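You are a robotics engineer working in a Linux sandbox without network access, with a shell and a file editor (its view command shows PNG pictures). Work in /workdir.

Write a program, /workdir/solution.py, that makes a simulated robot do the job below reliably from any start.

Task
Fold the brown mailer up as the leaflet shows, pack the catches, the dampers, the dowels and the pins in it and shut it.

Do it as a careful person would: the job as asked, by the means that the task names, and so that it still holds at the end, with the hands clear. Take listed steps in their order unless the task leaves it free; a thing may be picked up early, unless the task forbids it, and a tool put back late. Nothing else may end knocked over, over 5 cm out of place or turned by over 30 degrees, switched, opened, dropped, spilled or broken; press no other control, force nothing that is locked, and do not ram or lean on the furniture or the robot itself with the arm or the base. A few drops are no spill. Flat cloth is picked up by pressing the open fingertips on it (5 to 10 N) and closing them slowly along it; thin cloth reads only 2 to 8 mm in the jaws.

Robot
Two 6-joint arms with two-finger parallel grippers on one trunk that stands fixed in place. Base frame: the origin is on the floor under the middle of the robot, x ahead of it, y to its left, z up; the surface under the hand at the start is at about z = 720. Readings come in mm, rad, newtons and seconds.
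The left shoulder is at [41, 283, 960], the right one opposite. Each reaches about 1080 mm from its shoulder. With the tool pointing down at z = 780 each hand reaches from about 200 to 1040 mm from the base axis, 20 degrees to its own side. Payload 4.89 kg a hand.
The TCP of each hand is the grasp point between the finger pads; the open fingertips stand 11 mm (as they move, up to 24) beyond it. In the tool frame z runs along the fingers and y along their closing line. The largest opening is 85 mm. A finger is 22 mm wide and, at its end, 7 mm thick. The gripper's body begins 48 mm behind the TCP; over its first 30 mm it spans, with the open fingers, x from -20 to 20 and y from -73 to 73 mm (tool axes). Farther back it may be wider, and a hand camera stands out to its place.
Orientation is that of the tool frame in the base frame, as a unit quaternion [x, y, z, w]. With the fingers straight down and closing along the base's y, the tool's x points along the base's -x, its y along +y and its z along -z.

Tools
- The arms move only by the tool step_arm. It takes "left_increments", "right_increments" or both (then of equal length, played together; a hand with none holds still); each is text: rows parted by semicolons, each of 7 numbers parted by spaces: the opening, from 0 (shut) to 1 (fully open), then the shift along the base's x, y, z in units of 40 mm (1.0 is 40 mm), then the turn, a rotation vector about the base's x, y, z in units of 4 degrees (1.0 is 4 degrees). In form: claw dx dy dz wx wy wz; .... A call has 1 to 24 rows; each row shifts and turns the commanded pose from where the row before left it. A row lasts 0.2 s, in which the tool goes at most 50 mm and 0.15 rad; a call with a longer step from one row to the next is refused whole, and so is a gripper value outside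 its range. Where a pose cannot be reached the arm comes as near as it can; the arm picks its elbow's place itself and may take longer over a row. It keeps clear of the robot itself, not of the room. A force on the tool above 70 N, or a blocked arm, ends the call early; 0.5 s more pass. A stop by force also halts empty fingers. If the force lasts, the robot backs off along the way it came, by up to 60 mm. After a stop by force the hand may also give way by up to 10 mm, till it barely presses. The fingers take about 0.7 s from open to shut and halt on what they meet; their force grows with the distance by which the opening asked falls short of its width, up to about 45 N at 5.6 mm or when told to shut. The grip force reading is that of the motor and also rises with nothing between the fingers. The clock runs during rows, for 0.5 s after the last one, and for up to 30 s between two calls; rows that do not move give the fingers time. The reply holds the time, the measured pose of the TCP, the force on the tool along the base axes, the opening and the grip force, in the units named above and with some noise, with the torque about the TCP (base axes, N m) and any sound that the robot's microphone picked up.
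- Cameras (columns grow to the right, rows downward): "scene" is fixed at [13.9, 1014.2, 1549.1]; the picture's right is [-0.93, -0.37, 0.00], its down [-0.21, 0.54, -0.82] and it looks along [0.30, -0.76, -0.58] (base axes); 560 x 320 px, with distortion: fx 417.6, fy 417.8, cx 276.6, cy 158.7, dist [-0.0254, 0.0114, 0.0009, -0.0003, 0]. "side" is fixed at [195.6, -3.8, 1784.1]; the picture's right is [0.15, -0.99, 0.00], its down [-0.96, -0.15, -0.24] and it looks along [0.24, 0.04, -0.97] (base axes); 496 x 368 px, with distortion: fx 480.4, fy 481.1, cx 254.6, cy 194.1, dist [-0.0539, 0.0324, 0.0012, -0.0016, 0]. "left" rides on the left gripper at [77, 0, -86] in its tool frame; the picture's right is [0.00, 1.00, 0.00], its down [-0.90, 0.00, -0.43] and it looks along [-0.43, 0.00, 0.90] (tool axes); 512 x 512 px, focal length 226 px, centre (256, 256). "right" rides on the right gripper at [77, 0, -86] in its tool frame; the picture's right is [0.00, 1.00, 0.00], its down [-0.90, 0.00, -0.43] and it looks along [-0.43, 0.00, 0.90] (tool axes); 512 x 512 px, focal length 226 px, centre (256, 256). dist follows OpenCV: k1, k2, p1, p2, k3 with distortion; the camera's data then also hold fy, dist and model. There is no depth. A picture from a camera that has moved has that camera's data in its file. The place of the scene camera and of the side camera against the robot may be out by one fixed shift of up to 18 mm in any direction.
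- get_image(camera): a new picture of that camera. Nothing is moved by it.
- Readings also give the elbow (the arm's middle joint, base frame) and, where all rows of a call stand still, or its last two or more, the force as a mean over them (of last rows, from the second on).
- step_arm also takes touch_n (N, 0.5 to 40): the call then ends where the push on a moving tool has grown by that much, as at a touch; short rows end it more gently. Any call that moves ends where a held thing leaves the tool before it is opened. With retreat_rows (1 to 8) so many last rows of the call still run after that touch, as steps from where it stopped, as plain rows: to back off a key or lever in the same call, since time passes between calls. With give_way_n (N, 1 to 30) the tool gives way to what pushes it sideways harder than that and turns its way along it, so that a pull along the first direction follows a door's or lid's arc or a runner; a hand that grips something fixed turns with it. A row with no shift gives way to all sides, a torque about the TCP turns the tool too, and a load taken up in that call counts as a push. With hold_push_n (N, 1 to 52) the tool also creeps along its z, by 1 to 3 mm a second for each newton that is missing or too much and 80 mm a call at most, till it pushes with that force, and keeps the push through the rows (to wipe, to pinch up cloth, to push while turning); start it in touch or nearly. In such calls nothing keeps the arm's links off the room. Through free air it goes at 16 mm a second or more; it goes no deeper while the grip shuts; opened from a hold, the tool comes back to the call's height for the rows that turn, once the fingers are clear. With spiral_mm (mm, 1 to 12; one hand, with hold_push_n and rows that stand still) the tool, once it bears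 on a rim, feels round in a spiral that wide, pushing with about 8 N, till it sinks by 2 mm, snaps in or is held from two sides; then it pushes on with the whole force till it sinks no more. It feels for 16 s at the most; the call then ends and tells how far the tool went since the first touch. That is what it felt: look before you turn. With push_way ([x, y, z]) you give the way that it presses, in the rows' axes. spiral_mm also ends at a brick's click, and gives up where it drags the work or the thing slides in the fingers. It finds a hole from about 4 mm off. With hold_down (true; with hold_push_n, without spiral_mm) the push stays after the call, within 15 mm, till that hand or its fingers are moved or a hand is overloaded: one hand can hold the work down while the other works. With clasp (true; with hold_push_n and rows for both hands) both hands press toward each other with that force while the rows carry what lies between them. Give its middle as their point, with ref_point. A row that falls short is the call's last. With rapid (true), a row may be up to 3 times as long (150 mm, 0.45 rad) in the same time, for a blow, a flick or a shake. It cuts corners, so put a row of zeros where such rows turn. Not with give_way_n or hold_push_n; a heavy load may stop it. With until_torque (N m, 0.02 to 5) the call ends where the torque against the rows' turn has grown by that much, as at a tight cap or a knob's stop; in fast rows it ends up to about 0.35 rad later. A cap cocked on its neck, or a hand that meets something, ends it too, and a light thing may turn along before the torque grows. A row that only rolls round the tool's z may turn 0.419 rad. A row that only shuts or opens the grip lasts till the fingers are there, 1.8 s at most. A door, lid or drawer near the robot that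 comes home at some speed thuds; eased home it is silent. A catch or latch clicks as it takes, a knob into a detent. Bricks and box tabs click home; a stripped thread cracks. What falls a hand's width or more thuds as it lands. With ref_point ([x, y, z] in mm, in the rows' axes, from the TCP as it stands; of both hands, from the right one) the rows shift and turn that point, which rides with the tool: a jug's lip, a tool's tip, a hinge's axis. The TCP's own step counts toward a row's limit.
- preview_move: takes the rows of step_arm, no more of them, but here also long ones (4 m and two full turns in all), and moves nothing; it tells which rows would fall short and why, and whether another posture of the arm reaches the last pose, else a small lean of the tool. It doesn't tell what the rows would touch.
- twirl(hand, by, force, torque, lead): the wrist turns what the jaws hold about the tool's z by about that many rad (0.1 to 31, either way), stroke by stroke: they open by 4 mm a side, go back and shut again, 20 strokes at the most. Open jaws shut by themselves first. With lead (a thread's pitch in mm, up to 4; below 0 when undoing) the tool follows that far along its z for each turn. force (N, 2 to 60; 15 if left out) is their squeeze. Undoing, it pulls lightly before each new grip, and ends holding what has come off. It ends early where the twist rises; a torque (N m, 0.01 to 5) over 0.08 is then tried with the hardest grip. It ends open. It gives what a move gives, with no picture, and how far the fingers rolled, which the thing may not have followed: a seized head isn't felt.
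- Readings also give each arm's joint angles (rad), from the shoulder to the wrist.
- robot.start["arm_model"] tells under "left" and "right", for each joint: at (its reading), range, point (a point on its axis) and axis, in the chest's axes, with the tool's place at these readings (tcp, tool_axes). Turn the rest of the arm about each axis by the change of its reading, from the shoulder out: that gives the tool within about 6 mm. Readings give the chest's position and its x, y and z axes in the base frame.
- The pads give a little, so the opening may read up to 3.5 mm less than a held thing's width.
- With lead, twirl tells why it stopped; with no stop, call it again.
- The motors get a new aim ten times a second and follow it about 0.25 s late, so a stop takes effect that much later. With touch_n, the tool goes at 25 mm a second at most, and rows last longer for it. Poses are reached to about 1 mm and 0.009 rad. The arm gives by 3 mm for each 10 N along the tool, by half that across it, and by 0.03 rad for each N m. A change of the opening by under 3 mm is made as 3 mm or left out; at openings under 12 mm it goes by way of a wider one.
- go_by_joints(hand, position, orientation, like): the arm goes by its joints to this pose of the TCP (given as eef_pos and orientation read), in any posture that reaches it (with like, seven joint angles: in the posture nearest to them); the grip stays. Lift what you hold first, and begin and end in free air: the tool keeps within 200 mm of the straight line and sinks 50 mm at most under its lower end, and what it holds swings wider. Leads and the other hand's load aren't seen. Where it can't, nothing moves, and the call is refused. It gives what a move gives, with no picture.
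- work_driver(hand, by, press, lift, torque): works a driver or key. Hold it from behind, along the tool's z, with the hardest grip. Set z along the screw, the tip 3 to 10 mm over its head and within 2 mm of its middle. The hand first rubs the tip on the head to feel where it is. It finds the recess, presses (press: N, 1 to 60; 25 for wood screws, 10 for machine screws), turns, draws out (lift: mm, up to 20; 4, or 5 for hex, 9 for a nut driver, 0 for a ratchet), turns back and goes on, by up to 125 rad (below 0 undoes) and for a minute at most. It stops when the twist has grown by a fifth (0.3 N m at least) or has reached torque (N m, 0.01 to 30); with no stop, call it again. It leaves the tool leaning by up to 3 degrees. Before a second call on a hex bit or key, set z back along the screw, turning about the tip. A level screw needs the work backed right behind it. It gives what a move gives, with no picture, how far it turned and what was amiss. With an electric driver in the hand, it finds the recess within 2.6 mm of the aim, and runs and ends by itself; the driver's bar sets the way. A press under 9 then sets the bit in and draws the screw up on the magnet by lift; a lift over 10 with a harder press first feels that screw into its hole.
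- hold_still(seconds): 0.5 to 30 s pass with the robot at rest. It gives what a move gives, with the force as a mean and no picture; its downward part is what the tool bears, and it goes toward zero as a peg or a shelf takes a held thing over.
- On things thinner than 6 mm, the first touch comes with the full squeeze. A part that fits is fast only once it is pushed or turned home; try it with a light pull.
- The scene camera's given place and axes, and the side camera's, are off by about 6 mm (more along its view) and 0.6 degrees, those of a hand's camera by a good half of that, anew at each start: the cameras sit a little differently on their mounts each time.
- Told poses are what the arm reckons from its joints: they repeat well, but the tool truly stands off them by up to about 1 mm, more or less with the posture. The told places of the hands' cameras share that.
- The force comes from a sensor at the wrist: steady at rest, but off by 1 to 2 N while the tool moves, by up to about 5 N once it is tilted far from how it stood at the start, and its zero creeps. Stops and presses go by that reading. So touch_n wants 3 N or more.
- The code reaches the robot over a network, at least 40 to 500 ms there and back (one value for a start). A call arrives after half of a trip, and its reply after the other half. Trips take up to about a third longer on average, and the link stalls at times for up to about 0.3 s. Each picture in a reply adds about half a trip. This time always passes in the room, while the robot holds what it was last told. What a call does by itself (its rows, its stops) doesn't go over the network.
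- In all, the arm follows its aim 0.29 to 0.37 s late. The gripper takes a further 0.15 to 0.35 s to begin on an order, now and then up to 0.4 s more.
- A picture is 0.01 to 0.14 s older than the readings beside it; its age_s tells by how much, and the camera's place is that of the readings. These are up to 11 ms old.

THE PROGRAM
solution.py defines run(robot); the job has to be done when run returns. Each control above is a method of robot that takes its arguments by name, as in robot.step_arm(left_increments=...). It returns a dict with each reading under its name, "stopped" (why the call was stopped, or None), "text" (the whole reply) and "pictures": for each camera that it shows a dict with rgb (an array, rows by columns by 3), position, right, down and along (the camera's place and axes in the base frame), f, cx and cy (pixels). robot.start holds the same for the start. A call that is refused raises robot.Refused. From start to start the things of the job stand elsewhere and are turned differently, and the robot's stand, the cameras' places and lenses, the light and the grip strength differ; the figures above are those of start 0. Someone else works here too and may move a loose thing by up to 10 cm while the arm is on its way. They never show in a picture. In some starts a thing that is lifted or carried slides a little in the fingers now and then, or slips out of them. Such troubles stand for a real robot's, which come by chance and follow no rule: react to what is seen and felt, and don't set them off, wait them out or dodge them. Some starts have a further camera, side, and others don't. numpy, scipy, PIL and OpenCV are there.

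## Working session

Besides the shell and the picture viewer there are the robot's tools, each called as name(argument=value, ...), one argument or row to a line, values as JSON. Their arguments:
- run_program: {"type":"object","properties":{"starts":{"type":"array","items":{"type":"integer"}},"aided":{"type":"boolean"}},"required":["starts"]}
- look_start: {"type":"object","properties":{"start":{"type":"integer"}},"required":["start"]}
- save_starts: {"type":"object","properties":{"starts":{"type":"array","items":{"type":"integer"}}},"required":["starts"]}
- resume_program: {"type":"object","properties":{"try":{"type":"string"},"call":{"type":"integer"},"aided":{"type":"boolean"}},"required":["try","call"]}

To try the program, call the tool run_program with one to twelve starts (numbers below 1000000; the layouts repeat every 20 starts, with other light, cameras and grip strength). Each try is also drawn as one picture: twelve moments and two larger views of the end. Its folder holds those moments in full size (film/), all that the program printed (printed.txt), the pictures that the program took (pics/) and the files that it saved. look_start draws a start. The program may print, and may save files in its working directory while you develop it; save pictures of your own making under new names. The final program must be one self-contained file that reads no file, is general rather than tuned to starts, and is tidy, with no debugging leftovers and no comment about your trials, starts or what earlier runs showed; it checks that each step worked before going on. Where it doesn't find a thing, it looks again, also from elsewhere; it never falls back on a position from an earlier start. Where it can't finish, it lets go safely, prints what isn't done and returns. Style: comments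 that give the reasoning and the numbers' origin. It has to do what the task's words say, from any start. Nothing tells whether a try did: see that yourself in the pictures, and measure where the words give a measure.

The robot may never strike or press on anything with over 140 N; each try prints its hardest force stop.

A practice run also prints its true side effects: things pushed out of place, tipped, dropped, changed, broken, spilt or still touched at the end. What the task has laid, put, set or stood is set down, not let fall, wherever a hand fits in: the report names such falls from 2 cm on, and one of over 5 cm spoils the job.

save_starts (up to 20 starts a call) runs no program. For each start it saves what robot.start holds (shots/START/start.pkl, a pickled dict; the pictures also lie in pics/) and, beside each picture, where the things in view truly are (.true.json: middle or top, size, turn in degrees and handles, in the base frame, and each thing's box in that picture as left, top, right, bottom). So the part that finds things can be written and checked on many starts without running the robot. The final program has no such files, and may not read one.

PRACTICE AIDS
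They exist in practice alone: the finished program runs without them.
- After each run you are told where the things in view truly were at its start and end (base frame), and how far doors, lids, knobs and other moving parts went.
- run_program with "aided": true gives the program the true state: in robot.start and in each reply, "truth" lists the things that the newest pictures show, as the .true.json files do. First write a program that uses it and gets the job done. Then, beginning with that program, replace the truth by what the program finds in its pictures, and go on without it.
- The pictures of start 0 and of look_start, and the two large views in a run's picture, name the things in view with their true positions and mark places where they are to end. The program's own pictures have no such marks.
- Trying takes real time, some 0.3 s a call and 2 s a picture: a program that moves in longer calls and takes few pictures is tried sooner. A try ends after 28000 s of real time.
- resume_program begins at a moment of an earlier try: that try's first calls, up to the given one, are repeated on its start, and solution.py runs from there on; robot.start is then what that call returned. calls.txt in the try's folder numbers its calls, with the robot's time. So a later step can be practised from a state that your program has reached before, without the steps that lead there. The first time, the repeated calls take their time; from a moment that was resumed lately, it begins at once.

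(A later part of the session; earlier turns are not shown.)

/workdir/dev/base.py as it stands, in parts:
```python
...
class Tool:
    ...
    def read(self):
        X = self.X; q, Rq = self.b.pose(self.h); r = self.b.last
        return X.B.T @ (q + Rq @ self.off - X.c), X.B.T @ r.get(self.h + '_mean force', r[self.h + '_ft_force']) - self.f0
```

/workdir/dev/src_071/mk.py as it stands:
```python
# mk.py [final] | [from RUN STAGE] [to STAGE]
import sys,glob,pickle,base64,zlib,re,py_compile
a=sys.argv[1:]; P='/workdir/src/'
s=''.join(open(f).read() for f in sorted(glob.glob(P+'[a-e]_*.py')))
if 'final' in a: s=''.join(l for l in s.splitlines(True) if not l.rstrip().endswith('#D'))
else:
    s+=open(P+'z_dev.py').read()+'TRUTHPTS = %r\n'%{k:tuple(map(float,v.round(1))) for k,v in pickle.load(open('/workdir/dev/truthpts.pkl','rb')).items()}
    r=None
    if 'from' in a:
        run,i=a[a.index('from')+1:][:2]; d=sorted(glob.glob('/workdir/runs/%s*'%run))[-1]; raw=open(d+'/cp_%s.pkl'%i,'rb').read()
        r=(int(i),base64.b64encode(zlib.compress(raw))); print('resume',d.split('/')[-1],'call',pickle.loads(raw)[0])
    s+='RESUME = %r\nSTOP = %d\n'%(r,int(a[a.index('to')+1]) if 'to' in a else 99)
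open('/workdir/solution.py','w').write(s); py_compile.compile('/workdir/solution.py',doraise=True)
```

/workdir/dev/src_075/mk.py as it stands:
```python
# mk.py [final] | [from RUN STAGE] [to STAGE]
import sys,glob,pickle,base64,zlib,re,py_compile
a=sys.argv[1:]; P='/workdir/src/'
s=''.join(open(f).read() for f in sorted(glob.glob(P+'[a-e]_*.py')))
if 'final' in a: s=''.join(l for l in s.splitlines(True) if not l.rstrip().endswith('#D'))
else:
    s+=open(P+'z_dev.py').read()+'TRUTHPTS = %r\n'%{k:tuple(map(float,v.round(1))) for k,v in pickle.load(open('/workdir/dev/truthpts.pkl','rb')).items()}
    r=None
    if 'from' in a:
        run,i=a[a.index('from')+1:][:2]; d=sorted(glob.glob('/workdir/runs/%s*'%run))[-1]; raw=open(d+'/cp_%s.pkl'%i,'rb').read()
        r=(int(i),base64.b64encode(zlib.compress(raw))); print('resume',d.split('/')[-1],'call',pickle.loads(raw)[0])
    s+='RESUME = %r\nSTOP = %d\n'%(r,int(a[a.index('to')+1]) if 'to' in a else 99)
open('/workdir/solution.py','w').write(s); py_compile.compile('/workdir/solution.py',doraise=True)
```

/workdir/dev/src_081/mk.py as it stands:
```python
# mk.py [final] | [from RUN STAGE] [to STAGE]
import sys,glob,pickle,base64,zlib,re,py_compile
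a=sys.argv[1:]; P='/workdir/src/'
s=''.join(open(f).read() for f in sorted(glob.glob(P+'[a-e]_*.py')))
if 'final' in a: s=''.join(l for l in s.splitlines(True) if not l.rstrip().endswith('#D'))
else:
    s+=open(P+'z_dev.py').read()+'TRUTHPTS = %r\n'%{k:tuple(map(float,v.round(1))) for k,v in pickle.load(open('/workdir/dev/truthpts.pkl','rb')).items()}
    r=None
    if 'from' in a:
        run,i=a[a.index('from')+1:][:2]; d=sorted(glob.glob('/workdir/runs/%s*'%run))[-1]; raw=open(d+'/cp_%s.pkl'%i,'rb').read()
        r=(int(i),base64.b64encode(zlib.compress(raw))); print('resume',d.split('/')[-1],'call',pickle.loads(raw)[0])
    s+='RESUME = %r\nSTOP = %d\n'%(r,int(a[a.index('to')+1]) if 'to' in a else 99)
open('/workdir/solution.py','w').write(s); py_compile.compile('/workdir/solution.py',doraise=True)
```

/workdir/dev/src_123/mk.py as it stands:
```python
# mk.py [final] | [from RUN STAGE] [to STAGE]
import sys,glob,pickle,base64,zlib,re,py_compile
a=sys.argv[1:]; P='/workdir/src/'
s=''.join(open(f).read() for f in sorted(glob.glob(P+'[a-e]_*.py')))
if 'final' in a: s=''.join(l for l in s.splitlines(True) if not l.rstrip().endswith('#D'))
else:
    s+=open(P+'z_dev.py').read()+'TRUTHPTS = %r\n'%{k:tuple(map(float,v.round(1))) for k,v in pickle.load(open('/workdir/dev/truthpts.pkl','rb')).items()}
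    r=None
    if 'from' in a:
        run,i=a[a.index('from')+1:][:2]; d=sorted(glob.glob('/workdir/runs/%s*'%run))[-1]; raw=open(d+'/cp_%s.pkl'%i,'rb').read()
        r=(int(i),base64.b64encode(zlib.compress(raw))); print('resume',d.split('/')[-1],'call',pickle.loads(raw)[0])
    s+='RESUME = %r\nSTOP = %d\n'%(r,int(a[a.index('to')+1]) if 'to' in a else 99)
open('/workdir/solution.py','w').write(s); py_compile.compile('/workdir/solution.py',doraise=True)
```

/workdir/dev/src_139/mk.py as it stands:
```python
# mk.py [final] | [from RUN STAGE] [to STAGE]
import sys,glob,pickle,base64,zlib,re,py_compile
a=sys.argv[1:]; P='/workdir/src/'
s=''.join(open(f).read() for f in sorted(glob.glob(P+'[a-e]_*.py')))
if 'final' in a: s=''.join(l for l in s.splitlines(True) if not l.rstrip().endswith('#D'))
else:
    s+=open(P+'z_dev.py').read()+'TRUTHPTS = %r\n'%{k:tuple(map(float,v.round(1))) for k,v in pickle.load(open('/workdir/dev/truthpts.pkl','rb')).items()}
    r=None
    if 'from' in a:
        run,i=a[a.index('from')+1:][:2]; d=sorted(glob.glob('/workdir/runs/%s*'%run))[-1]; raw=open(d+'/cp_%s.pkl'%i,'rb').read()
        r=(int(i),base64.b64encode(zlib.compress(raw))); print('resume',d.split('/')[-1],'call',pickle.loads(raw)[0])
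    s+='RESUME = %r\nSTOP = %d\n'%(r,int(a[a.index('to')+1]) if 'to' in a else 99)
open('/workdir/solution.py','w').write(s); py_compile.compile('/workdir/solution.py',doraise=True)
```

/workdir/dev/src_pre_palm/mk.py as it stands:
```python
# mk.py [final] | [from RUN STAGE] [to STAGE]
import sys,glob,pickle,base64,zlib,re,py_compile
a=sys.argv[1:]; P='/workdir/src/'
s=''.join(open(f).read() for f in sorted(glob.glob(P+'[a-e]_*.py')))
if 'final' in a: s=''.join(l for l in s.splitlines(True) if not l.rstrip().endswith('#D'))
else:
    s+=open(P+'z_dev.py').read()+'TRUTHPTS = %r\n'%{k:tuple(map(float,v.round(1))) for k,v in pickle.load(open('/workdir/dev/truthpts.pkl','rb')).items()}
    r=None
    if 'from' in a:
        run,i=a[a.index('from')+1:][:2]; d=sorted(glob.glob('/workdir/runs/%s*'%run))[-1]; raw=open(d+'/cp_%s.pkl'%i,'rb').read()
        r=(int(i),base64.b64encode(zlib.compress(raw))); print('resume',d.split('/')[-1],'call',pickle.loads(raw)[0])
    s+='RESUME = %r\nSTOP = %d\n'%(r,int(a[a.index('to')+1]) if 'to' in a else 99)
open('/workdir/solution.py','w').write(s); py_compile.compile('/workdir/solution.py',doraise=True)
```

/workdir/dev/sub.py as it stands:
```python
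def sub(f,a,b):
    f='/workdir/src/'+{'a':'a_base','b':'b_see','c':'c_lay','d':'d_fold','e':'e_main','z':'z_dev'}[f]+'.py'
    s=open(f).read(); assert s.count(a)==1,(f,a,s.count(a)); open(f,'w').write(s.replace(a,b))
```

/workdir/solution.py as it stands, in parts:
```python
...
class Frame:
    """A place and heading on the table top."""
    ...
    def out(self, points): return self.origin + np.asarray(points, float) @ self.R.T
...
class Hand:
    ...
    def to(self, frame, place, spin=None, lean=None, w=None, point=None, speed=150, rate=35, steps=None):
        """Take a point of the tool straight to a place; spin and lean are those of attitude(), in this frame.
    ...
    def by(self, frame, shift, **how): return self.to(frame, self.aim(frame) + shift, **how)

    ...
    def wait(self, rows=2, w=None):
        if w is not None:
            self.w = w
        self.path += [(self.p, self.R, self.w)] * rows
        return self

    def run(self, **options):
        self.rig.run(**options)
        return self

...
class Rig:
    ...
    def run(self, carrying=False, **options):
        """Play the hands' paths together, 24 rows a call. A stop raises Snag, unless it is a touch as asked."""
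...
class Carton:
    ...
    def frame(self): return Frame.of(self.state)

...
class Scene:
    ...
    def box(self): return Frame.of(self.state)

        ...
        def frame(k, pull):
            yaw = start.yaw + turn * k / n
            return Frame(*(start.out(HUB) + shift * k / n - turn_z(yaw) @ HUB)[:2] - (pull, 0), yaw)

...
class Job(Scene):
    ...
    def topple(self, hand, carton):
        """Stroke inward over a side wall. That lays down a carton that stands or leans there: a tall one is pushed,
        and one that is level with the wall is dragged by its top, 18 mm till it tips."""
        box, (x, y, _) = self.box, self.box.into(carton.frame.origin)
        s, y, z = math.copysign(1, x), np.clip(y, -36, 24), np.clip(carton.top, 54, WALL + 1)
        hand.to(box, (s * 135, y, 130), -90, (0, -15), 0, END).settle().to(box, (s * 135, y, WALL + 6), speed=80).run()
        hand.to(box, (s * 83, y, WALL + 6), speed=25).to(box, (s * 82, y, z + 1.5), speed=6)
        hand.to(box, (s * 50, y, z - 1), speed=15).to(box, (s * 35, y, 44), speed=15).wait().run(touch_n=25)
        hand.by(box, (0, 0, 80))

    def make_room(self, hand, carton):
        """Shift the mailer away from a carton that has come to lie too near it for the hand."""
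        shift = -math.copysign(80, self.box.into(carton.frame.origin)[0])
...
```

```bash
cd /workdir; python3 src/mk.py from 122_start3 10 to 12; echo "FAULT.update({'dowels': 112, 'pins': 88})" >> solution.py; ls runs | tail -3
```

```text
resume 122_start3 call 253
139_start198
139_start199
140_start199
```

resume_program(
  try="122_start3",
  call=253,
  aided=true,
)

```text
start 3: the program ran to its end; ended at 1229 s after 220 calls; force stops 0; side effects: pins was let fall 3 cm into its place; picture: runs/141_start3/film.png
truly, at the start (base frame, mm): brown mailer middle [453.0, -140.0, 721.0], turned -45.0 degrees; catches middle [408.0, 297.0, 729.0], turned -27.0 degrees; brown mailer inside top [455.0, -137.0, 723.0], turned -45.0 degrees; dampers middle [530.0, 266.0, 729.0], turned 44.0 degrees; dowels middle [493.0, -481.0, 729.0], turned -1.0 degrees; pins middle [392.0, -318.0, 729.0], turned -58.0 degrees; brown mailer right front ear middle [480.0, -280.0, 721.0], turned to -0.0 degrees (shut 90.0, open 0.0); brown mailer right wall top middle [564.0, -250.0, 721.0], turned to 0.0 degrees (shut 90.0, open 0.0); brown mailer right inner wall middle [585.0, -272.0, 721.0], turned to 0.0 degrees (shut 90.0, open 0.0); brown mailer right outer wall middle [542.0, -229.0, 721.0], turned to -0.0 degrees (shut 90.0, open 0.0); brown mailer tuck flap middle [620.0, 29.0, 721.0], turned to -0.0 degrees (shut 90.0, open 0.0); brown mailer right back ear middle [593.0, -166.0, 721.0], turned to 0.0 degrees (shut 90.0, open 0.0); brown mailer front wall middle [395.0, -197.0, 721.0], turned to 0.0 degrees (shut 90.0, open 0.0); brown mailer lid middle [567.0, -25.0, 721.0], turned to -0.0 degrees (shut 90.0, open 0.0); brown mailer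 left lid wing middle [491.0, 51.0, 721.0], turned to 0.0 degrees (shut 90.0, open 0.0); brown mailer right lid wing middle [643.0, -100.0, 721.0], turned to 0.0 degrees (shut 90.0, open 0.0)
truly, at the end (base frame, mm): brown mailer middle [512.0, 72.0, 721.0], turned -93.0 degrees; catches middle [501.0, 106.0, 732.0], turned -95.0 degrees; brown mailer inside top [516.0, 72.0, 723.0], turned -93.0 degrees; dampers middle [538.0, 103.0, 732.0], turned 86.0 degrees; dowels middle [486.0, 35.0, 732.0], turned 82.0 degrees; pins middle [530.0, -3.0, 741.0], turned -4.0 degrees; brown mailer tuck flap middle [573.0, 69.0, 905.0], turned to -0.8 degrees (shut 90.0, open 0.0); brown mailer lid middle [569.0, 69.0, 829.0], turned to -1.5 degrees (shut 90.0, open 0.0); brown mailer front wall middle [458.0, 75.0, 749.0], turned to 89.8 degrees (shut 90.0, open 0.0); brown mailer left wall top middle [517.0, 167.0, 776.0], turned to 93.1 degrees (shut 90.0, open 0.0); brown mailer right wall top middle [507.0, -23.0, 777.0], turned to 86.7 degrees (shut 90.0, open 0.0); brown mailer left lid wing middle [575.0, 176.0, 830.0], turned to 0.1 degrees (shut 90.0, open 0.0); brown mailer right lid wing middle [563.0, -38.0, 830.0], turned to 0.1 degrees (shut 90.0, open 0.0); brown mailer back wall middle [566.0, 69.0, 749.0], turned to 89.0 degrees (shut 90.0, open 0.0); brown mailer left inner wall middle [517.0, 163.0, 749.0], turned to 86.2 degrees (shut 90.0, open 0.0); brown mailer right inner wall middle [507.0, -19.0, 750.0], turned to 92.6 degrees (shut 90.0, open 0.0)
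truly, parts that move: brown mailer right front ear turns from 90 (shut) to 0 (open) degrees: -0 at the start, -0 to 90.5 on the way, 89.5 at the end; brown mailer right wall top turns from 90 (shut) to 0 (open) degrees: 0 at the start, 0 to 98.7 on the way, 86.7 at the end; brown mailer right inner wall turns from 90 (shut) to 0 (open) degrees: 0 at the start, 0 to 110.5 on the way, 92.6 at the end; brown mailer right outer wall turns from 90 (shut) to 0 (open) degrees: -0 at the start, -0 to 90.5 on the way, 89.5 at the end; brown mailer tuck flap turns from 90 (shut) to 0 (open) degrees: -0 at the start, -0.9 to 0.1 on the way, -0.8 at the end; brown mailer right back ear turns from 90 (shut) to 0 (open) degrees: 0 at the start, 0 to 90.1 on the way, 89.5 at the end; brown mailer front wall turns from 90 (shut) to 0 (open) degrees: 0 at the start, 0 to 90.1 on the way, 89.8 at the end; brown mailer lid turns from 90 (shut) to 0 (open) degrees: -0 at the start, -6.3 to 3.3 on the way, -1.5 at the end
```

```bash
cd /workdir; ls runs | tail -3; cat runs/141_start3/log.txt | cut -c1-200
```

```text
139_start199
140_start199
141_start3
== 10 packing the dowels at call 254
#257 dowels top 18 [478.  26.] 90 q 0.99 0.93 [1.4 1.6 9.  0.2 0. ]
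#259 look [477.9  -4.  -91.3] ag 0.92 [ 0.9  1.  -0.2] Fr89 Ba89 | BW90 FW90 LOW90 LWT93 ROW90 RWT87
grip dowels 55.6 13.3
packing the dowels: lost (injected)
SNAG
#272 snag  [-1.  -1.   0.2] RBE90 RFE90 RIW92
#279 look [477.6  -4.5 -91.5] ag 0.95 [ 1.4  0.8 -0.4]  | LBE90 LIW86
#281 roughdowels top 18 [164. -30.] 165 q 0.92 -1.00 [ -1.4  -2.5   9.    0.  180. ]
#283 dowels top 18 [165. -29.] 165 q 0.96 -1.00 [ -0.7  -1.2   9.    0.  180. ]
  l front wall [-1.  -0.5  0.8] F [ 0. -1.  2.] 2.7 g18
#289 look [479.4  75.1 -90.1] ag 0.95 [ 1.3  0.3 -0.5]  
#294 look [480.2  75.3 -90.7] ag 0.94 [ 1.3  0.3 -0.2]  
#296 dowels top 18 [246. -32.] 165 q 0.98 -1.00 [  0.   0.   9.   0. 180.]
#298 look [480.5  75.3 -90.6] ag 0.92 [ 1.3  0.6 -0.1]  
grip dowels 55.6 13.5
#306 dowels top 20.7 [ 42. -19.] -179 q 0.96 -1.00 [  2.  -2.  12.  -1. 180.]
[-0.5  0.9 12. ] 180
== 11 packing the pins at call 306
#309 pins top 18 [469. 101.] 1 q 1.03 0.92 [-0.3  1.1  9.   0.   0. ]
#311 look [480.4  75.3 -90.5] ag 0.92 [ 1.3  0.4 -0.1]  
grip pins 52.0 18.0
packing the pins: lost (injected)
SNAG
#324 snag  [-1.  -0.3  0.3] 
#332 look [480.9  75.4 -90.4] ag 0.92 [ 0.9  0.7 -0.2]  
#335 pins top 76 [94. 10.] 90 q 0.77 0.00 [12. 18. 35. -7. 83.]
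#337 look [481.3  75.6 -90.2] ag 0.93 [0.7 1.3 0.3]  
grip pins 46.1 1.5
#348 pins top 76 [94. 24.] 96 q 0.77 0.00 [15.6 18.4 34.  -1.  90. ]
#350 look [491.8  71.9 -85.5] ag 0.93 [ 0.9  0.9 -0.3]  
grip pins 45.2 1.3
#361 pins top 76 [94. 20.] 93 q 0.80 0.00 [16.  18.8 33.   0.  90. ]
#363 look [501.1  69.7 -81.5] ag 0.91 [ 1.4  0.5 -0. ]  
grip pins 45.6 0.0
#374 pins top 76 [94. 21.] 93 q 0.79 0.00 [15.6 18.9 33.   1.  90. ]
#376 look [510.4  67.4 -77.3] ag 0.88 [ 0.7  0.6 -0.2]  
grip pins 45.2 0.3
#387 pins top 76 [95. 21.] 95 q 0.77 0.00 [16.7 19.1 32.  -1.  90. ]
#389 look [520.9  66.2 -72.8] ag 0.89 [1.  0.7 0.1]  
grip pins 45.2 0.0
#400 pins top 76 [94. 18.] 93 q 0.70 0.00 [15.  19.2 32.   1.  90. ]
#402 look [528.9  65.9 -69.3] ag 0.86 [0.5 1.1 0. ]  
grip pins 45.2 0.0
packing the pins: the pins do not come to their place
SNAG
#417 snag  [2.5 9.1 4.4] 
#425 look [538.9  65.5 -65.2] ag 0.93 [ 1.5 -0.  -0.3]  
  r front wall [-0.3  0.8  3. ] F [-1.  1.  6.] 2.7 g18
#430 look [480.   75.1 -89.9] ag 0.93 [ 0.9 -0.1 -0.2]  | LFE90
#435 look [480.5  74.9 -89.8] ag 0.93 [ 0.7  0.3 -0.2]  
#437 roughpins top 52 [74. 23.] 88 q 0.64 -3.00 [-0.  1. 21.  2. 90.]
#440 pins top 38.7 [75. 20.] 90 q 0.91 -2.00 [ 3.  2. 21.  0. 90.]
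#442 look [481.1  74.9 -89.6] ag 0.96 [ 0.8  1.1 -0.2]  
NOTE #445 ["r14 (right hand): touchs line, as far along as the tool got"]
#451 roughpins top 38.7 [81. 40.] 86 q 0.80 -2.00 [ 7.8  3.6 21.   0.  90. ]
#453 pins top 54.7 [82. 45.] -96 q 0.81 -3.00 [  -2.6   -4.3   21.  -178.    90. ]
#455 look [485.6  72.2 -92.9] ag 0.26 [  1.2 -26.4  -0. ]  
#455 look [604.3 -28.9 -62.3] ag 0.13 [96.1 97.4 30.6] Fr83 Lw-9 
#457 look [480.6  73.8 -91.2] ag 0.20 [ -0.1 -31.4   1.7] Fr90 
#457 look [602.  -28.  -63.4] ag 0.23 [95.3 95.  29.5]  
packing the pins: the mailer is not where and as it should be
SNAG
#462 snag  [ 3.  30.9 -3.3] 
#470 look [493.2  71.8 -93.5] ag 0.49 [  1.  -18.7  -0.7] Fr104 Ba82 
#470 look [511.1  70.8 -93.4] ag 0.94 [ 1.2 -0.7 -0.6] Fr91 Ba90 
#473 pins top 38.7 [76. 20.] 89 q 0.92 -2.00 [ 2.8  3.2 21.   0.  90. ]
[30.6 -0.8 21. ] 90
== 12 folding the wings and the flap at call 473
```

```bash
cd /workdir; cat dev/pp.py; ls runs/141_start3/pics | sed -n 1,200p | tr '\n' ' '; grep -n "class Carton" -A150 src/b_see.py
```

```text
import sys,cv2,numpy as np
d='/workdir/runs/'+sys.argv[1]+'/pics/'; import glob
ims=[]
for k in sys.argv[2:]:
    i=np.clip(255*(cv2.imread(glob.glob(d+k+'_*.png')[0])[10:370,76:436]/255.)**.7,0,255).astype('u1'); cv2.putText(i,k,(4,18),0,.6,(255,255,255),2); ims.append(i)
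while len(ims)%4 and len(ims)>4: ims.append(0*ims[0])
cv2.imwrite('/tmp/w.png',np.vstack([np.hstack(ims[k:k+4]) for k in range(0,len(ims),4)]))
303_left.json 303_left.png 304_side.json 304_side.png 307_right.json 307_right.png 309_left.json 309_left.png 319_left.json 319_left.png 320_right.json 320_right.png 321_scene.json 321_scene.png 322_side.json 322_side.png 323_scene.json 323_scene.png 329_left.json 329_left.png 330_right.json 330_right.png 332_right.json 332_right.png 334_right.json 334_right.png 341_right.json 341_right.png 345_left.json 345_left.png 346_right.json 346_right.png 348_right.json 348_right.png 350_left.json 350_left.png 359_right.json 359_right.png 362_right.json 362_right.png 364_left.json 364_left.png 373_left.json 373_left.png 374_right.json 374_right.png 375_scene.json 375_scene.png 376_side.json 376_side.png 377_scene.json 377_scene.png 384_left.json 384_left.png 385_right.json 385_right.png 388_right.json 388_right.png 390_left.json 390_left.png 402_right.json 402_right.png 404_left.json 404_left.png 416_right.json 416_right.png 418_left.json 418_left.png 430_right.json 430_right.png 432_left.json 432_left.png 443_right.json 443_right.png 446_left.json 446_left.png 457_right.json 457_right.png 459_left.json 459_left.png 470_left.json 470_left.png 471_right.json 471_right.png 472_scene.json 472_scene.png 474_side.json 474_side.png 475_scene.json 475_scene.png 482_left.json 482_left.png 483_right.json 483_right.png 488_left.json 488_left.png 492_left.json 492_left.png 493_right.json 493_right.png 495_right.json 495_right.png 499_right.json 499_right.png 501_left.json 501_left.png 510_right.json 510_right.png 512_right.json 512_right.png 514_left.json 514_left.png 516_left.json 516_left.png 517_left.json 517_left.png 518_right.json 518_right.png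 519_scene.json 519_scene.png 520_side.json 520_side.png 521_scene.json 521_scene.png 528_left.json 528_left.png 529_right.json 529_right.png 532_right.json 532_right.png 300:class Carton:
301-    """A coloured carton. Its top bears a white label, which leaves a coloured stripe along one long side."""
302-    HEIGHT, STRIPE = 18, .28
303-
304-    def __init__(self, name, length, width, colour, slot):
305-        self.name, self.length, self.width, self.colour, self.slot = name, length, width, vec(*colour), slot
306-        x, y, border = length / 2, width / 2, width * (.5 - self.STRIPE)
307-        self.label = Shape({'label': (None, (0, 0), (0, 0), rectangle(-x, x, -y, border))}, self.HEIGHT, 0)
308-        row = np.linspace(4 - x, x - 4, 7)
309-        # 21 points on the label, 7 on the stripe, 13 beside the label and 7 on the table there.
310-        across = 3 - y, -2, border - 3, (y + border) / 2, -4 - y
311-        self.probes = vec(*[(u, v, self.HEIGHT) for v in across for u in row],
312-                          *[(s * (x + 4), v, self.HEIGHT) for s in (-1, 1) for v in (4 - y, -2, border - 3)],
313-                          *[(u, -4 - y, 0) for u in row])
314-        # How it lies: its place, the length of the face that is up, its height, and the height on which it stands.
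315-        self.state, self.span, self.height, self.base = None, length, self.HEIGHT, 0
316-        self.tries = 0            # at gripping it inside the mailer
317-
318-    @property
319-    def frame(self): return Frame.of(self.state)
320-
321-    @property
322-    def top(self): return self.base + self.height
323-
324-    @property
325-    def grip(self):
326-        """The height for the fingertips: 10 mm down its sides, but in the mailer with the knuckles over the walls."""
327-        return max(self.top - 10, 13.5 if self.base else 0)
328-
329-    def find(self, shots, grid):
330-        """Look for the carton among these places (x, y) of the table, by its label."""
331-        tints = [shot.tinted(self.colour) for shot in shots]
332-        tops = flat(grid) + (0, 0, TABLE + self.HEIGHT)
333-        strength = merged(shots, [cv2.GaussianBlur(np.maximum(2 * t - 1, 0), (0, 0), 3) for t in tints], tops[None])[0]
334-        for _ in range(3):
335-            k = strength.argmax()
336-            if strength[k] > .05 and self.examine(shots, tints, tops[k]):
337-                return True
338-            strength[np.linalg.norm(tops - tops[k], axis=1) < 45] = 0
339-        return False
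340-
341-    def examine(self, shots, tints, top):
342-        """Is there a white label of this carton's size, with the stripe next to it, near this coloured place?"""
343-        patch = top + flat(lattice(-60, 60, -60, 60, 4))
344-        views = []
345-        for shot, tint in zip(shots, tints):
346-            light, seen = shot.sample(shot.light, shot.project(patch))
347-            if seen.mean() > .5:
348-                # The label is an eighth of the patch, and what lies round it more than half.
349-                low, high = np.percentile(light[seen], (50, 95))
350-                views.append((shot, tint, np.clip((shot.light - low) / max(high - low, .2), 0, 1).astype('f4')))
351-        if not views:
352-            return False
353-        shots, tints, whites = zip(*views)
354-
355-        def worth(world):
356-            white = 2 * merged(shots, whites, world, .5) - 1
357-            tint = np.minimum(3 * merged(shots, tints, world, 1 / 3) - 1, 1)      # white print thins the colour
358-            # A coloured side may pass for the stripe, but it can't cover both probes beyond the label's other edge.
359-            beyond = np.minimum(tint[:, 28:35], tint[:, 41:])
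360-            return np.hstack([white[:, :21], 2 * tint[:, 21:28], -white[:, 28:41], -beyond])
361-
362-        probes = self.probes
363-        state = search(probes, worth, (around(top[0], 36, 4), around(top[1], 36, 4), around(0, 180, 10)))[1]
364-        state, tally = fit(self.label, state, dict(x=5, y=5, yaw=8), shots, whites, (5, 3, 3))
365-        # The same label would fit a carton turned half round; now that it's placed well, let the stripe decide.
366-        x, y, _ = Frame.of(state).out((0, -self.STRIPE * self.width, 0))
367-        score, state = max(search(probes, worth, ([state['x']], [state['y']], [state['yaw']])),
368-                           search(probes, worth, ([x], [y], [state['yaw'] + 180])), key=lambda found: found[0])
369-        self.quality = score, agreement(tally)  #D
370-        if score > .45 and agreement(tally) > .45:
371-            self.state, self.span, self.height, self.base = state, self.length, self.HEIGHT, 0
372-            return True
373-        return False
374-
375-    def find_by_colour(self, shots, grid, mailer, base=0):
376-        """Find it where the label won't do: in the mailer's dim, brown light, or after a tumble.
377-
378-        Seen from above, the size of its coloured patch tells which face is up. base is the height on which it lies."""
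379-        masks = [shot.hued(self.colour, mailer) for shot in shots]
380-        tops = flat(grid) + (0, 0, TABLE + base + self.HEIGHT)
381-        x, y, _ = tops[merged(shots, [cv2.GaussianBlur(mask, (0, 0), 6) for mask in masks], tops[None])[0].argmax()]
382-        inner, row = lattice(-3, 3, -1, 1, 1) / (3, 1), np.linspace(-.8, .8, 5)
383-        outer = vec(*[(u, s) for u in row for s in (-1, 1)], *[(s, v) for v in row for s in (-1, 1)])
384-
385-        def contrast(world):
386-            values = merged(shots, masks, world, .3)
387-            return values[:, :len(inner)].mean(1) - values[:, len(inner):].mean(1)
388-
389-        def worth(world):
390-            # Print may blot out half of the stripe; of equal matches the one nearest to the expected place then wins.
391-            off = np.linalg.norm((world.mean(1) - self.frame.origin)[:, :2], axis=1)
392-            return (contrast(world) - .006 * np.minimum(off, 30))[:, None]
393-
394-        def match(span, breadth, height):
395-            half = vec(span, breadth) / 2
396-            probes = flat(np.vstack([inner * (half - 2), outer * (half + 3)])) + (0, 0, base + height)
397-            at = search(probes, worth, (around(x, 42, 3), around(y, 42, 3), range(0, 180, 10)))[1]
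398-            at = search(probes, worth, (around(at['x'], 4, 1), around(at['y'], 4, 1), around(at['yaw'], 8, 2)))[1]
399-            return contrast(Frame.of(at).out(probes)[None])[0], at
400-
401-        length, width, height = self.length, self.width, self.HEIGHT
402-        faces = ((length, self.STRIPE * width, height), (length, width, height),      # upright, upside down
403-                 (length, height, width), (width, height, length))                    # on a side, on an end
404-        scores, states = zip(*(match(*face) for face in faces))
405-        # With a coloured side showing next to it the stripe looks broader, so it gets the benefit of the doubt.
406-        k = np.argmax(scores + vec(.15, 0, 0, 0))
407-        self.quality = scores[k], -k; self.scores = vec(*scores)  #D
408-        if scores[k] < .4:
409-            return False
410-        (self.span, _, self.height), self.base, frame = faces[k], base, Frame.of(states[k])
411-
412-        def likelihood(middle):
413-            # The label is the bright side of the stripe. If a neighbour makes both bright, the expected side wins.
414-            label = middle + flat(inner * (20, 8)) @ frame.R.T + (0, 0, self.top)
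415-            light = merged(shots, [shot.light for shot in shots], label)
416-            return light.mean() - .02 * math.dist(middle, self.frame.origin)
417-
418-        shift = (1 - self.STRIPE) / 2 * width * (k == 0)
419-        self.state = Frame(*max(frame.out([(0, -shift, 0), (0, shift, 0)]), key=likelihood)[:2], frame.yaw).state
420-        return True
421-
422-
423-def lattice(x0, x1, y0, y1, step):
424-    xs, ys = np.arange(x0, x1 + 1, step), np.arange(y0, y1 + 1, step)
425-    return np.stack(np.meshgrid(xs, ys, indexing='ij'), -1).reshape(-1, 2)
426-
427-
428-def merged(shots, images, world, unseen=0):
429-    """The mean over the shots that see each point."""
430-    samples = [shot.sample(image, shot.project(world)) for shot, image in zip(shots, images)]
431-    count = sum(seen.astype(int) for _, seen in samples)
432-    return np.where(count, sum(value * seen for value, seen in samples) / np.maximum(count, 1), unseen)
433-
434-
435-class Table:
436-    """The table's front and side edges and the leaflet's foot, from a view of the table top from above."""
437-
438-    def __init__(self, shots):
439-        xs, ys = np.arange(150, 1150, 3.), np.arange(-750, 750, 3.)
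440-        world = np.stack(np.meshgrid(xs, ys, [TABLE], indexing='ij'), -1)[:, :, 0]
441-        views = [shot.sample(shot.light, shot.project(world)) for shot in shots]
442-        light = np.ma.array([v for v, _ in views], mask=[~seen for _, seen in views])
443-
444-        def first_line(places, steps):
445-            # An edge shows in the same place all along its length; the median passes over things and specks.
446-            strength = np.ma.median(np.abs(np.ma.mean(steps, 0)), 1).filled(0)
447-            strong = strength > max(.035, 4 * np.median(strength[:15]))
448-            return places[strong.argmax()] if strong.any() else places[-1]
449-
450-        near = np.flatnonzero(xs < 650)[:0:-1]
```

```bash
cd /workdir; python3 dev/pp.py 141_start3 385 388 402 416 495 499 512 532
```

```text
(no output)
```

View /tmp/w.png

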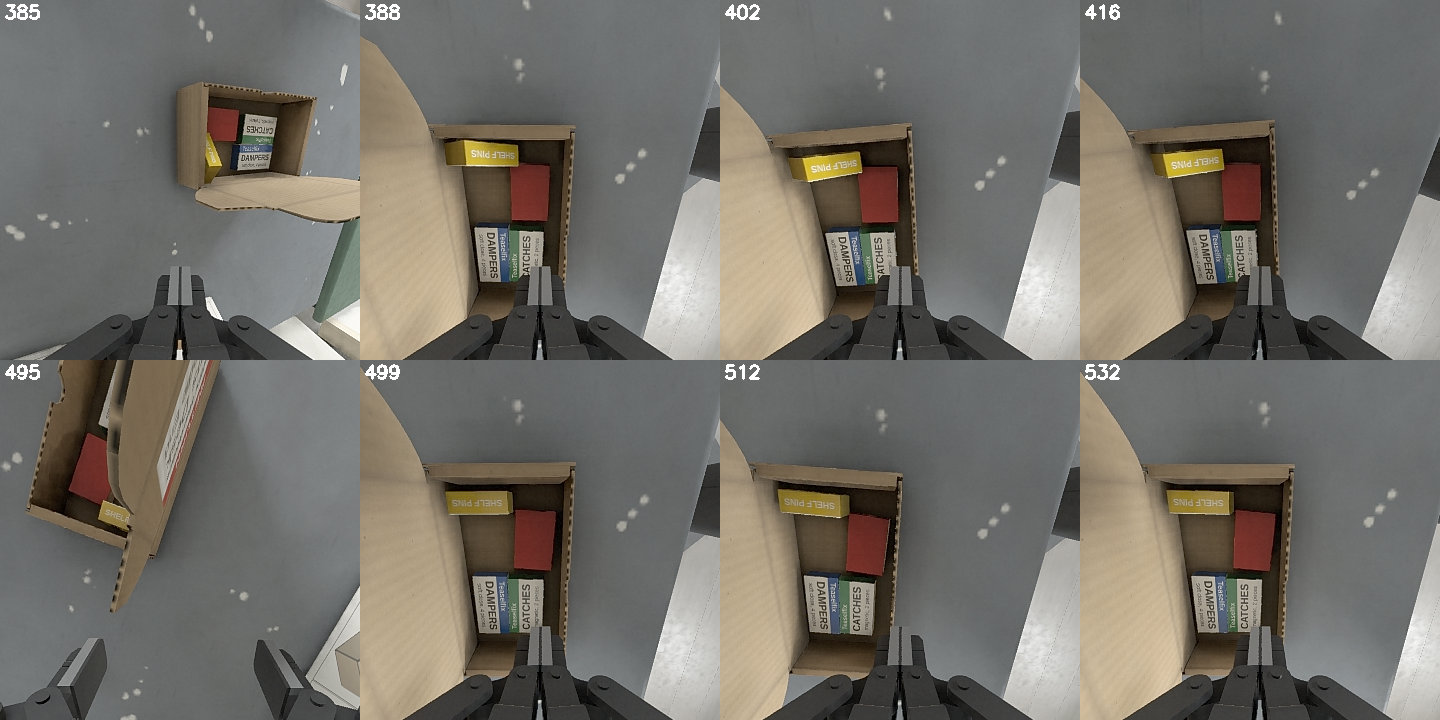

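```bash
cd /workdir; python3 - <<'EOF'
exec(open('/workdir/dev/sub.py').read())
sub('d','''        hand.to(box, (s * 50, y, z - 1), speed=15).to(box, (s * 35, y, 44), speed=15).wait().run(touch_n=25)
        hand.by(box, (0, 0, 80))
''','''        hand.to(box, (s * 50, y, z - 1), speed=15).to(box, (s * 35, y, 44), speed=15).wait().run(touch_n=25)
        hand.by(box, (0, 0, 80))
        # Nothing can be left on the wall now. One that seemed to lie there may also have stood just inside it.
        carton.state = Frame(*box.out((np.clip(x, -70, 70), y, 0))[:2], carton.frame.yaw).state
''')
EOF
python3 src/mk.py from 141_start3 11; echo "FAULT.update({'pins': 88})" >> solution.py; sed -n 300,312p runs/141_start3/calls.txt
```

```text
resume 141_start3 call 306
300 768.7 s step_arm
301 771.3 s step_arm
302 775.6 s step_arm
303 778.6 s step_arm
304 781.4 s step_arm
305 786.5 s step_arm
306 786.8 s get_image
307 793.0 s step_arm
308 795.4 s step_arm
309 795.6 s get_image
310 797.4 s step_arm
311 797.7 s get_image
312 800.5 s step_arm
```

resume_program(
  try="141_start3",
  call=306,
  aided=true,
)

```text
start 3: the program ran to its end; ended at 1130 s after 130 calls; force stops 0; side effects: pins was let fall 3 cm into its place; picture: runs/142_start3/film.png
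truly, at the start (base frame, mm): brown mailer middle [453.0, -140.0, 721.0], turned -45.0 degrees; catches middle [408.0, 297.0, 729.0], turned -27.0 degrees; brown mailer inside top [455.0, -137.0, 723.0], turned -45.0 degrees; dampers middle [530.0, 266.0, 729.0], turned 44.0 degrees; dowels middle [493.0, -481.0, 729.0], turned -1.0 degrees; pins middle [392.0, -318.0, 729.0], turned -58.0 degrees; brown mailer right front ear middle [480.0, -280.0, 721.0], turned to -0.0 degrees (shut 90.0, open 0.0); brown mailer right wall top middle [564.0, -250.0, 721.0], turned to 0.0 degrees (shut 90.0, open 0.0); brown mailer right inner wall middle [585.0, -272.0, 721.0], turned to 0.0 degrees (shut 90.0, open 0.0); brown mailer right outer wall middle [542.0, -229.0, 721.0], turned to -0.0 degrees (shut 90.0, open 0.0); brown mailer tuck flap middle [620.0, 29.0, 721.0], turned to -0.0 degrees (shut 90.0, open 0.0); brown mailer right back ear middle [593.0, -166.0, 721.0], turned to 0.0 degrees (shut 90.0, open 0.0); brown mailer front wall middle [395.0, -197.0, 721.0], turned to 0.0 degrees (shut 90.0, open 0.0); brown mailer lid middle [567.0, -25.0, 721.0], turned to -0.0 degrees (shut 90.0, open 0.0); brown mailer left lid wing middle [491.0, 51.0, 721.0], turned to 0.0 degrees (shut 90.0, open 0.0); brown mailer right lid wing middle [643.0, -100.0, 721.0], turned to 0.0 degrees (shut 90.0, open 0.0)
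truly, at the end (base frame, mm): brown mailer middle [490.0, 85.0, 721.0], turned -87.0 degrees; brown mailer right wall top middle [495.0, -11.0, 777.0], turned to 86.8 degrees (shut 90.0, open 0.0); brown mailer left wall top middle [485.0, 180.0, 776.0], turned to 93.0 degrees (shut 90.0, open 0.0); brown mailer right outer wall middle [495.0, -14.0, 749.0], turned to 89.5 degrees (shut 90.0, open 0.0); brown mailer left outer wall middle [485.0, 183.0, 749.0], turned to 89.5 degrees (shut 90.0, open 0.0); brown mailer right lid wing middle [494.0, -2.0, 755.0], turned to 92.2 degrees (shut 90.0, open 0.0); brown mailer left lid wing middle [485.0, 171.0, 755.0], turned to 92.2 degrees (shut 90.0, open 0.0); brown mailer right inner wall middle [494.0, -7.0, 750.0], turned to 92.4 degrees (shut 90.0, open 0.0); brown mailer left inner wall middle [485.0, 176.0, 749.0], turned to 86.3 degrees (shut 90.0, open 0.0); brown mailer lid middle [490.0, 85.0, 775.0], turned to 90.6 degrees (shut 90.0, open 0.0); brown mailer back wall middle [543.0, 87.0, 749.0], turned to 91.3 degrees (shut 90.0, open 0.0); mailer leaflet middle [849.0, -164.0, 853.0], turned -94.0 degrees; brown mailer tuck flap middle [438.0, 82.0, 749.0], turned to 88.9 degrees (shut 90.0, open 0.0); brown mailer front wall middle [435.0, 82.0, 749.0], turned to 89.1 degrees (shut 90.0, open 0.0)
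truly, parts that move: brown mailer right front ear turns from 90 (shut) to 0 (open) degrees: -0 at the start, -0 to 89.5 on the way, 89.5 at the end; brown mailer right wall top turns from 90 (shut) to 0 (open) degrees: 0 at the start, 0 to 86.8 on the way, 86.8 at the end; brown mailer right inner wall turns from 90 (shut) to 0 (open) degrees: 0 at the start, 0 to 92.6 on the way, 92.4 at the end; brown mailer right outer wall turns from 90 (shut) to 0 (open) degrees: -0 at the start, -0 to 89.9 on the way, 89.5 at the end; brown mailer tuck flap turns from 90 (shut) to 0 (open) degrees: -0 at the start, -0.6 to 112.1 on the way, 88.9 at the end; brown mailer right back ear turns from 90 (shut) to 0 (open) degrees: 0 at the start, 0 to 89.5 on the way, 89.5 at the end; brown mailer front wall turns from 90 (shut) to 0 (open) degrees: 0 at the start, 0 to 90.1 on the way, 89.1 at the end; brown mailer lid turns from 90 (shut) to 0 (open) degrees: -0 at the start, -4.3 to 90.6 on the way, 90.6 at the end
```

```bash
cd /workdir; cat $(ls -d runs/* | tail -1)/log.txt | cut -c1-200
```

```text
== 11 packing the pins at call 307
#310 pins top 18 [469. 101.] 1 q 1.03 0.92 [-0.4  1.4  9.  -0.4  0. ]
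#312 look [480.8  75.4 -90.5] ag 0.92 [ 1.2  0.8 -0.1] Fr90 Ba92 | BW90 FW90 LIW86 LOW90 LWT93
grip pins 52.0 18.0
packing the pins: lost (injected)
SNAG
#325 snag  [-0.6  0.2  0.5] RFE90 RIW92 ROW90 RWT87
#333 look [481.4  75.3 -90.1] ag 0.92 [ 1.   0.6 -0.2]  | LBE90
#336 pins top 76 [94. 11.] 92 q 0.77 0.00 [ 11.2  17.6  35.  -12.   82. ]
#338 look [481.9  75.5 -89.8] ag 0.94 [0.4 0.9 0.1]  
grip pins 45.2 0.0
#349 roughpins top 38.7 [80. 34.] 94 q 0.75 -2.00 [ 8.3  3.4 34.   0.  88. ]
#351 pins top 54.7 [78. 44.] 96 q 0.79 -3.00 [-1.8  2.2 34.  -2.  88. ]
#353 look [494.2  70.1 -84. ] ag 0.92 [ 1.2  0.1 -0. ]  
NOTE #356 ["r9 (right hand): touchs line, as far along as the tool got"]
#362 roughpins top 38.7 [79. 49.] 100 q 0.78 -2.00 [10.   2.3 21.   1.  90. ]
#364 pins top 38.7 [79. 50.] 100 q 0.79 -2.00 [ 9.1  2.6 21.   1.  90. ]
#366 look [515.6  64.7 -74.1] ag 0.88 [ 1.3  0.2 -0.4]  
NOTE #369 ["r13 (right hand): touchs line, as far along as the tool got"]
#375 roughpins top 38.7 [79. 53.] 98 q 0.82 -2.00 [ 2.1  2.3 21.   1.  90. ]
#377 pins top 38.7 [79. 53.] 98 q 0.82 -2.00 [ 2.1  2.3 21.   1.  90. ]
[34.5 30.6 21. ] 90
== 12 folding the wings and the flap at call 377
#380 look [535.   61.8 -66.1] ag 0.93 [ 1.2 -0.1 -0.4]  
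  r front wall [-0.1 -0.1  1.5] F [-1.  0.  5.] 3.2 g18
#385 look [478.2  74.9 -89.8] ag 0.92 [ 0.8  0.2 -0.4]  | LFE90
#390 look [481.6  74.5 -88.5] ag 0.91 [ 1.2  0.7 -0.3]  
  l lid [-0.3 -0.   1.9] F [ 0. -0.  4.] 3.2 g18
  r wing [ 0.2 -0.8  0.3] F [ 0. -5.  1.] 7.7 g5
  l wing [-0.  -0.1  0.2] F [ 0.  0. -1.] 10.9 g1
#408 look [489.2  84.8 -87.1] ag 0.98 [ 1.1  0.6 -0.5] Fl52 Lw94 Rw105 | LLW92 RLW104 TF54
== 13 shutting the lid at call 408
  r press [-0.8  0.   6.6] F [-2. -1. 16.] 0.0 g18
#418 drawn  [-1.  -1.2  0.8] BW91 L30 RLW92
  l  [-0.2  1.2  0.8] F [1. 3. 0.] 81.3 g2
  r  [-0.6 -0.1  6.6] F [-0. -0. 15.] 0.0 g18
#421 70  [-1.  -1.2  0.8] TF70
  l  [-0.2 -0.1  1.3] F [ 0. -0.  1.] 48.8 g1
  r  [-0.6 -0.2  6.6] F [ 0. -0. 15.] 0.0 g19
#424 bent  [-1.  -1.2  0.8] L37 TF111
  l  [-0.2 -1.1  2.3] F [-0. -3.  4.] 34.9 g1
#427 in  [-1.  -1.2  0.8] L65
  l  [-0.3 -1.3  1.6] F [-0. -2.  3.] 36.0 g4
#430 free  [-1.1  0.9  0.5] TF110
  l  [-0.6 -0.5  0.9] F [-2. -0.  2.] 36.4 g4
NOTE #431 ['r5 (left hand): the held thing left the tool]
  l shut [-0.2  0.8  0.5] F [-0.  0.  2.] 34.3 g1
#436 look [489.8  84.  -87.2] ag 0.98 [ 0.5 -0.1 -0.2] Li83 Fl83 | L91 TF89
lid 90.5
The mailer is folded, packed and shut.
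```

```bash
cd /workdir; python3 src/mk.py final; awk 'length>120' solution.py; grep -nE 'INJECT|#D|peek|rep\(|trace|fault' solution.py; wc solution.py; cp solution.py dev/final_143.py; rm -rf dev/src_143; cp -r src dev/src_143
```

```text
245:        n = max((len(hand.path) for hand in hands), default=0)
 1756 12978 96966 solution.py
```

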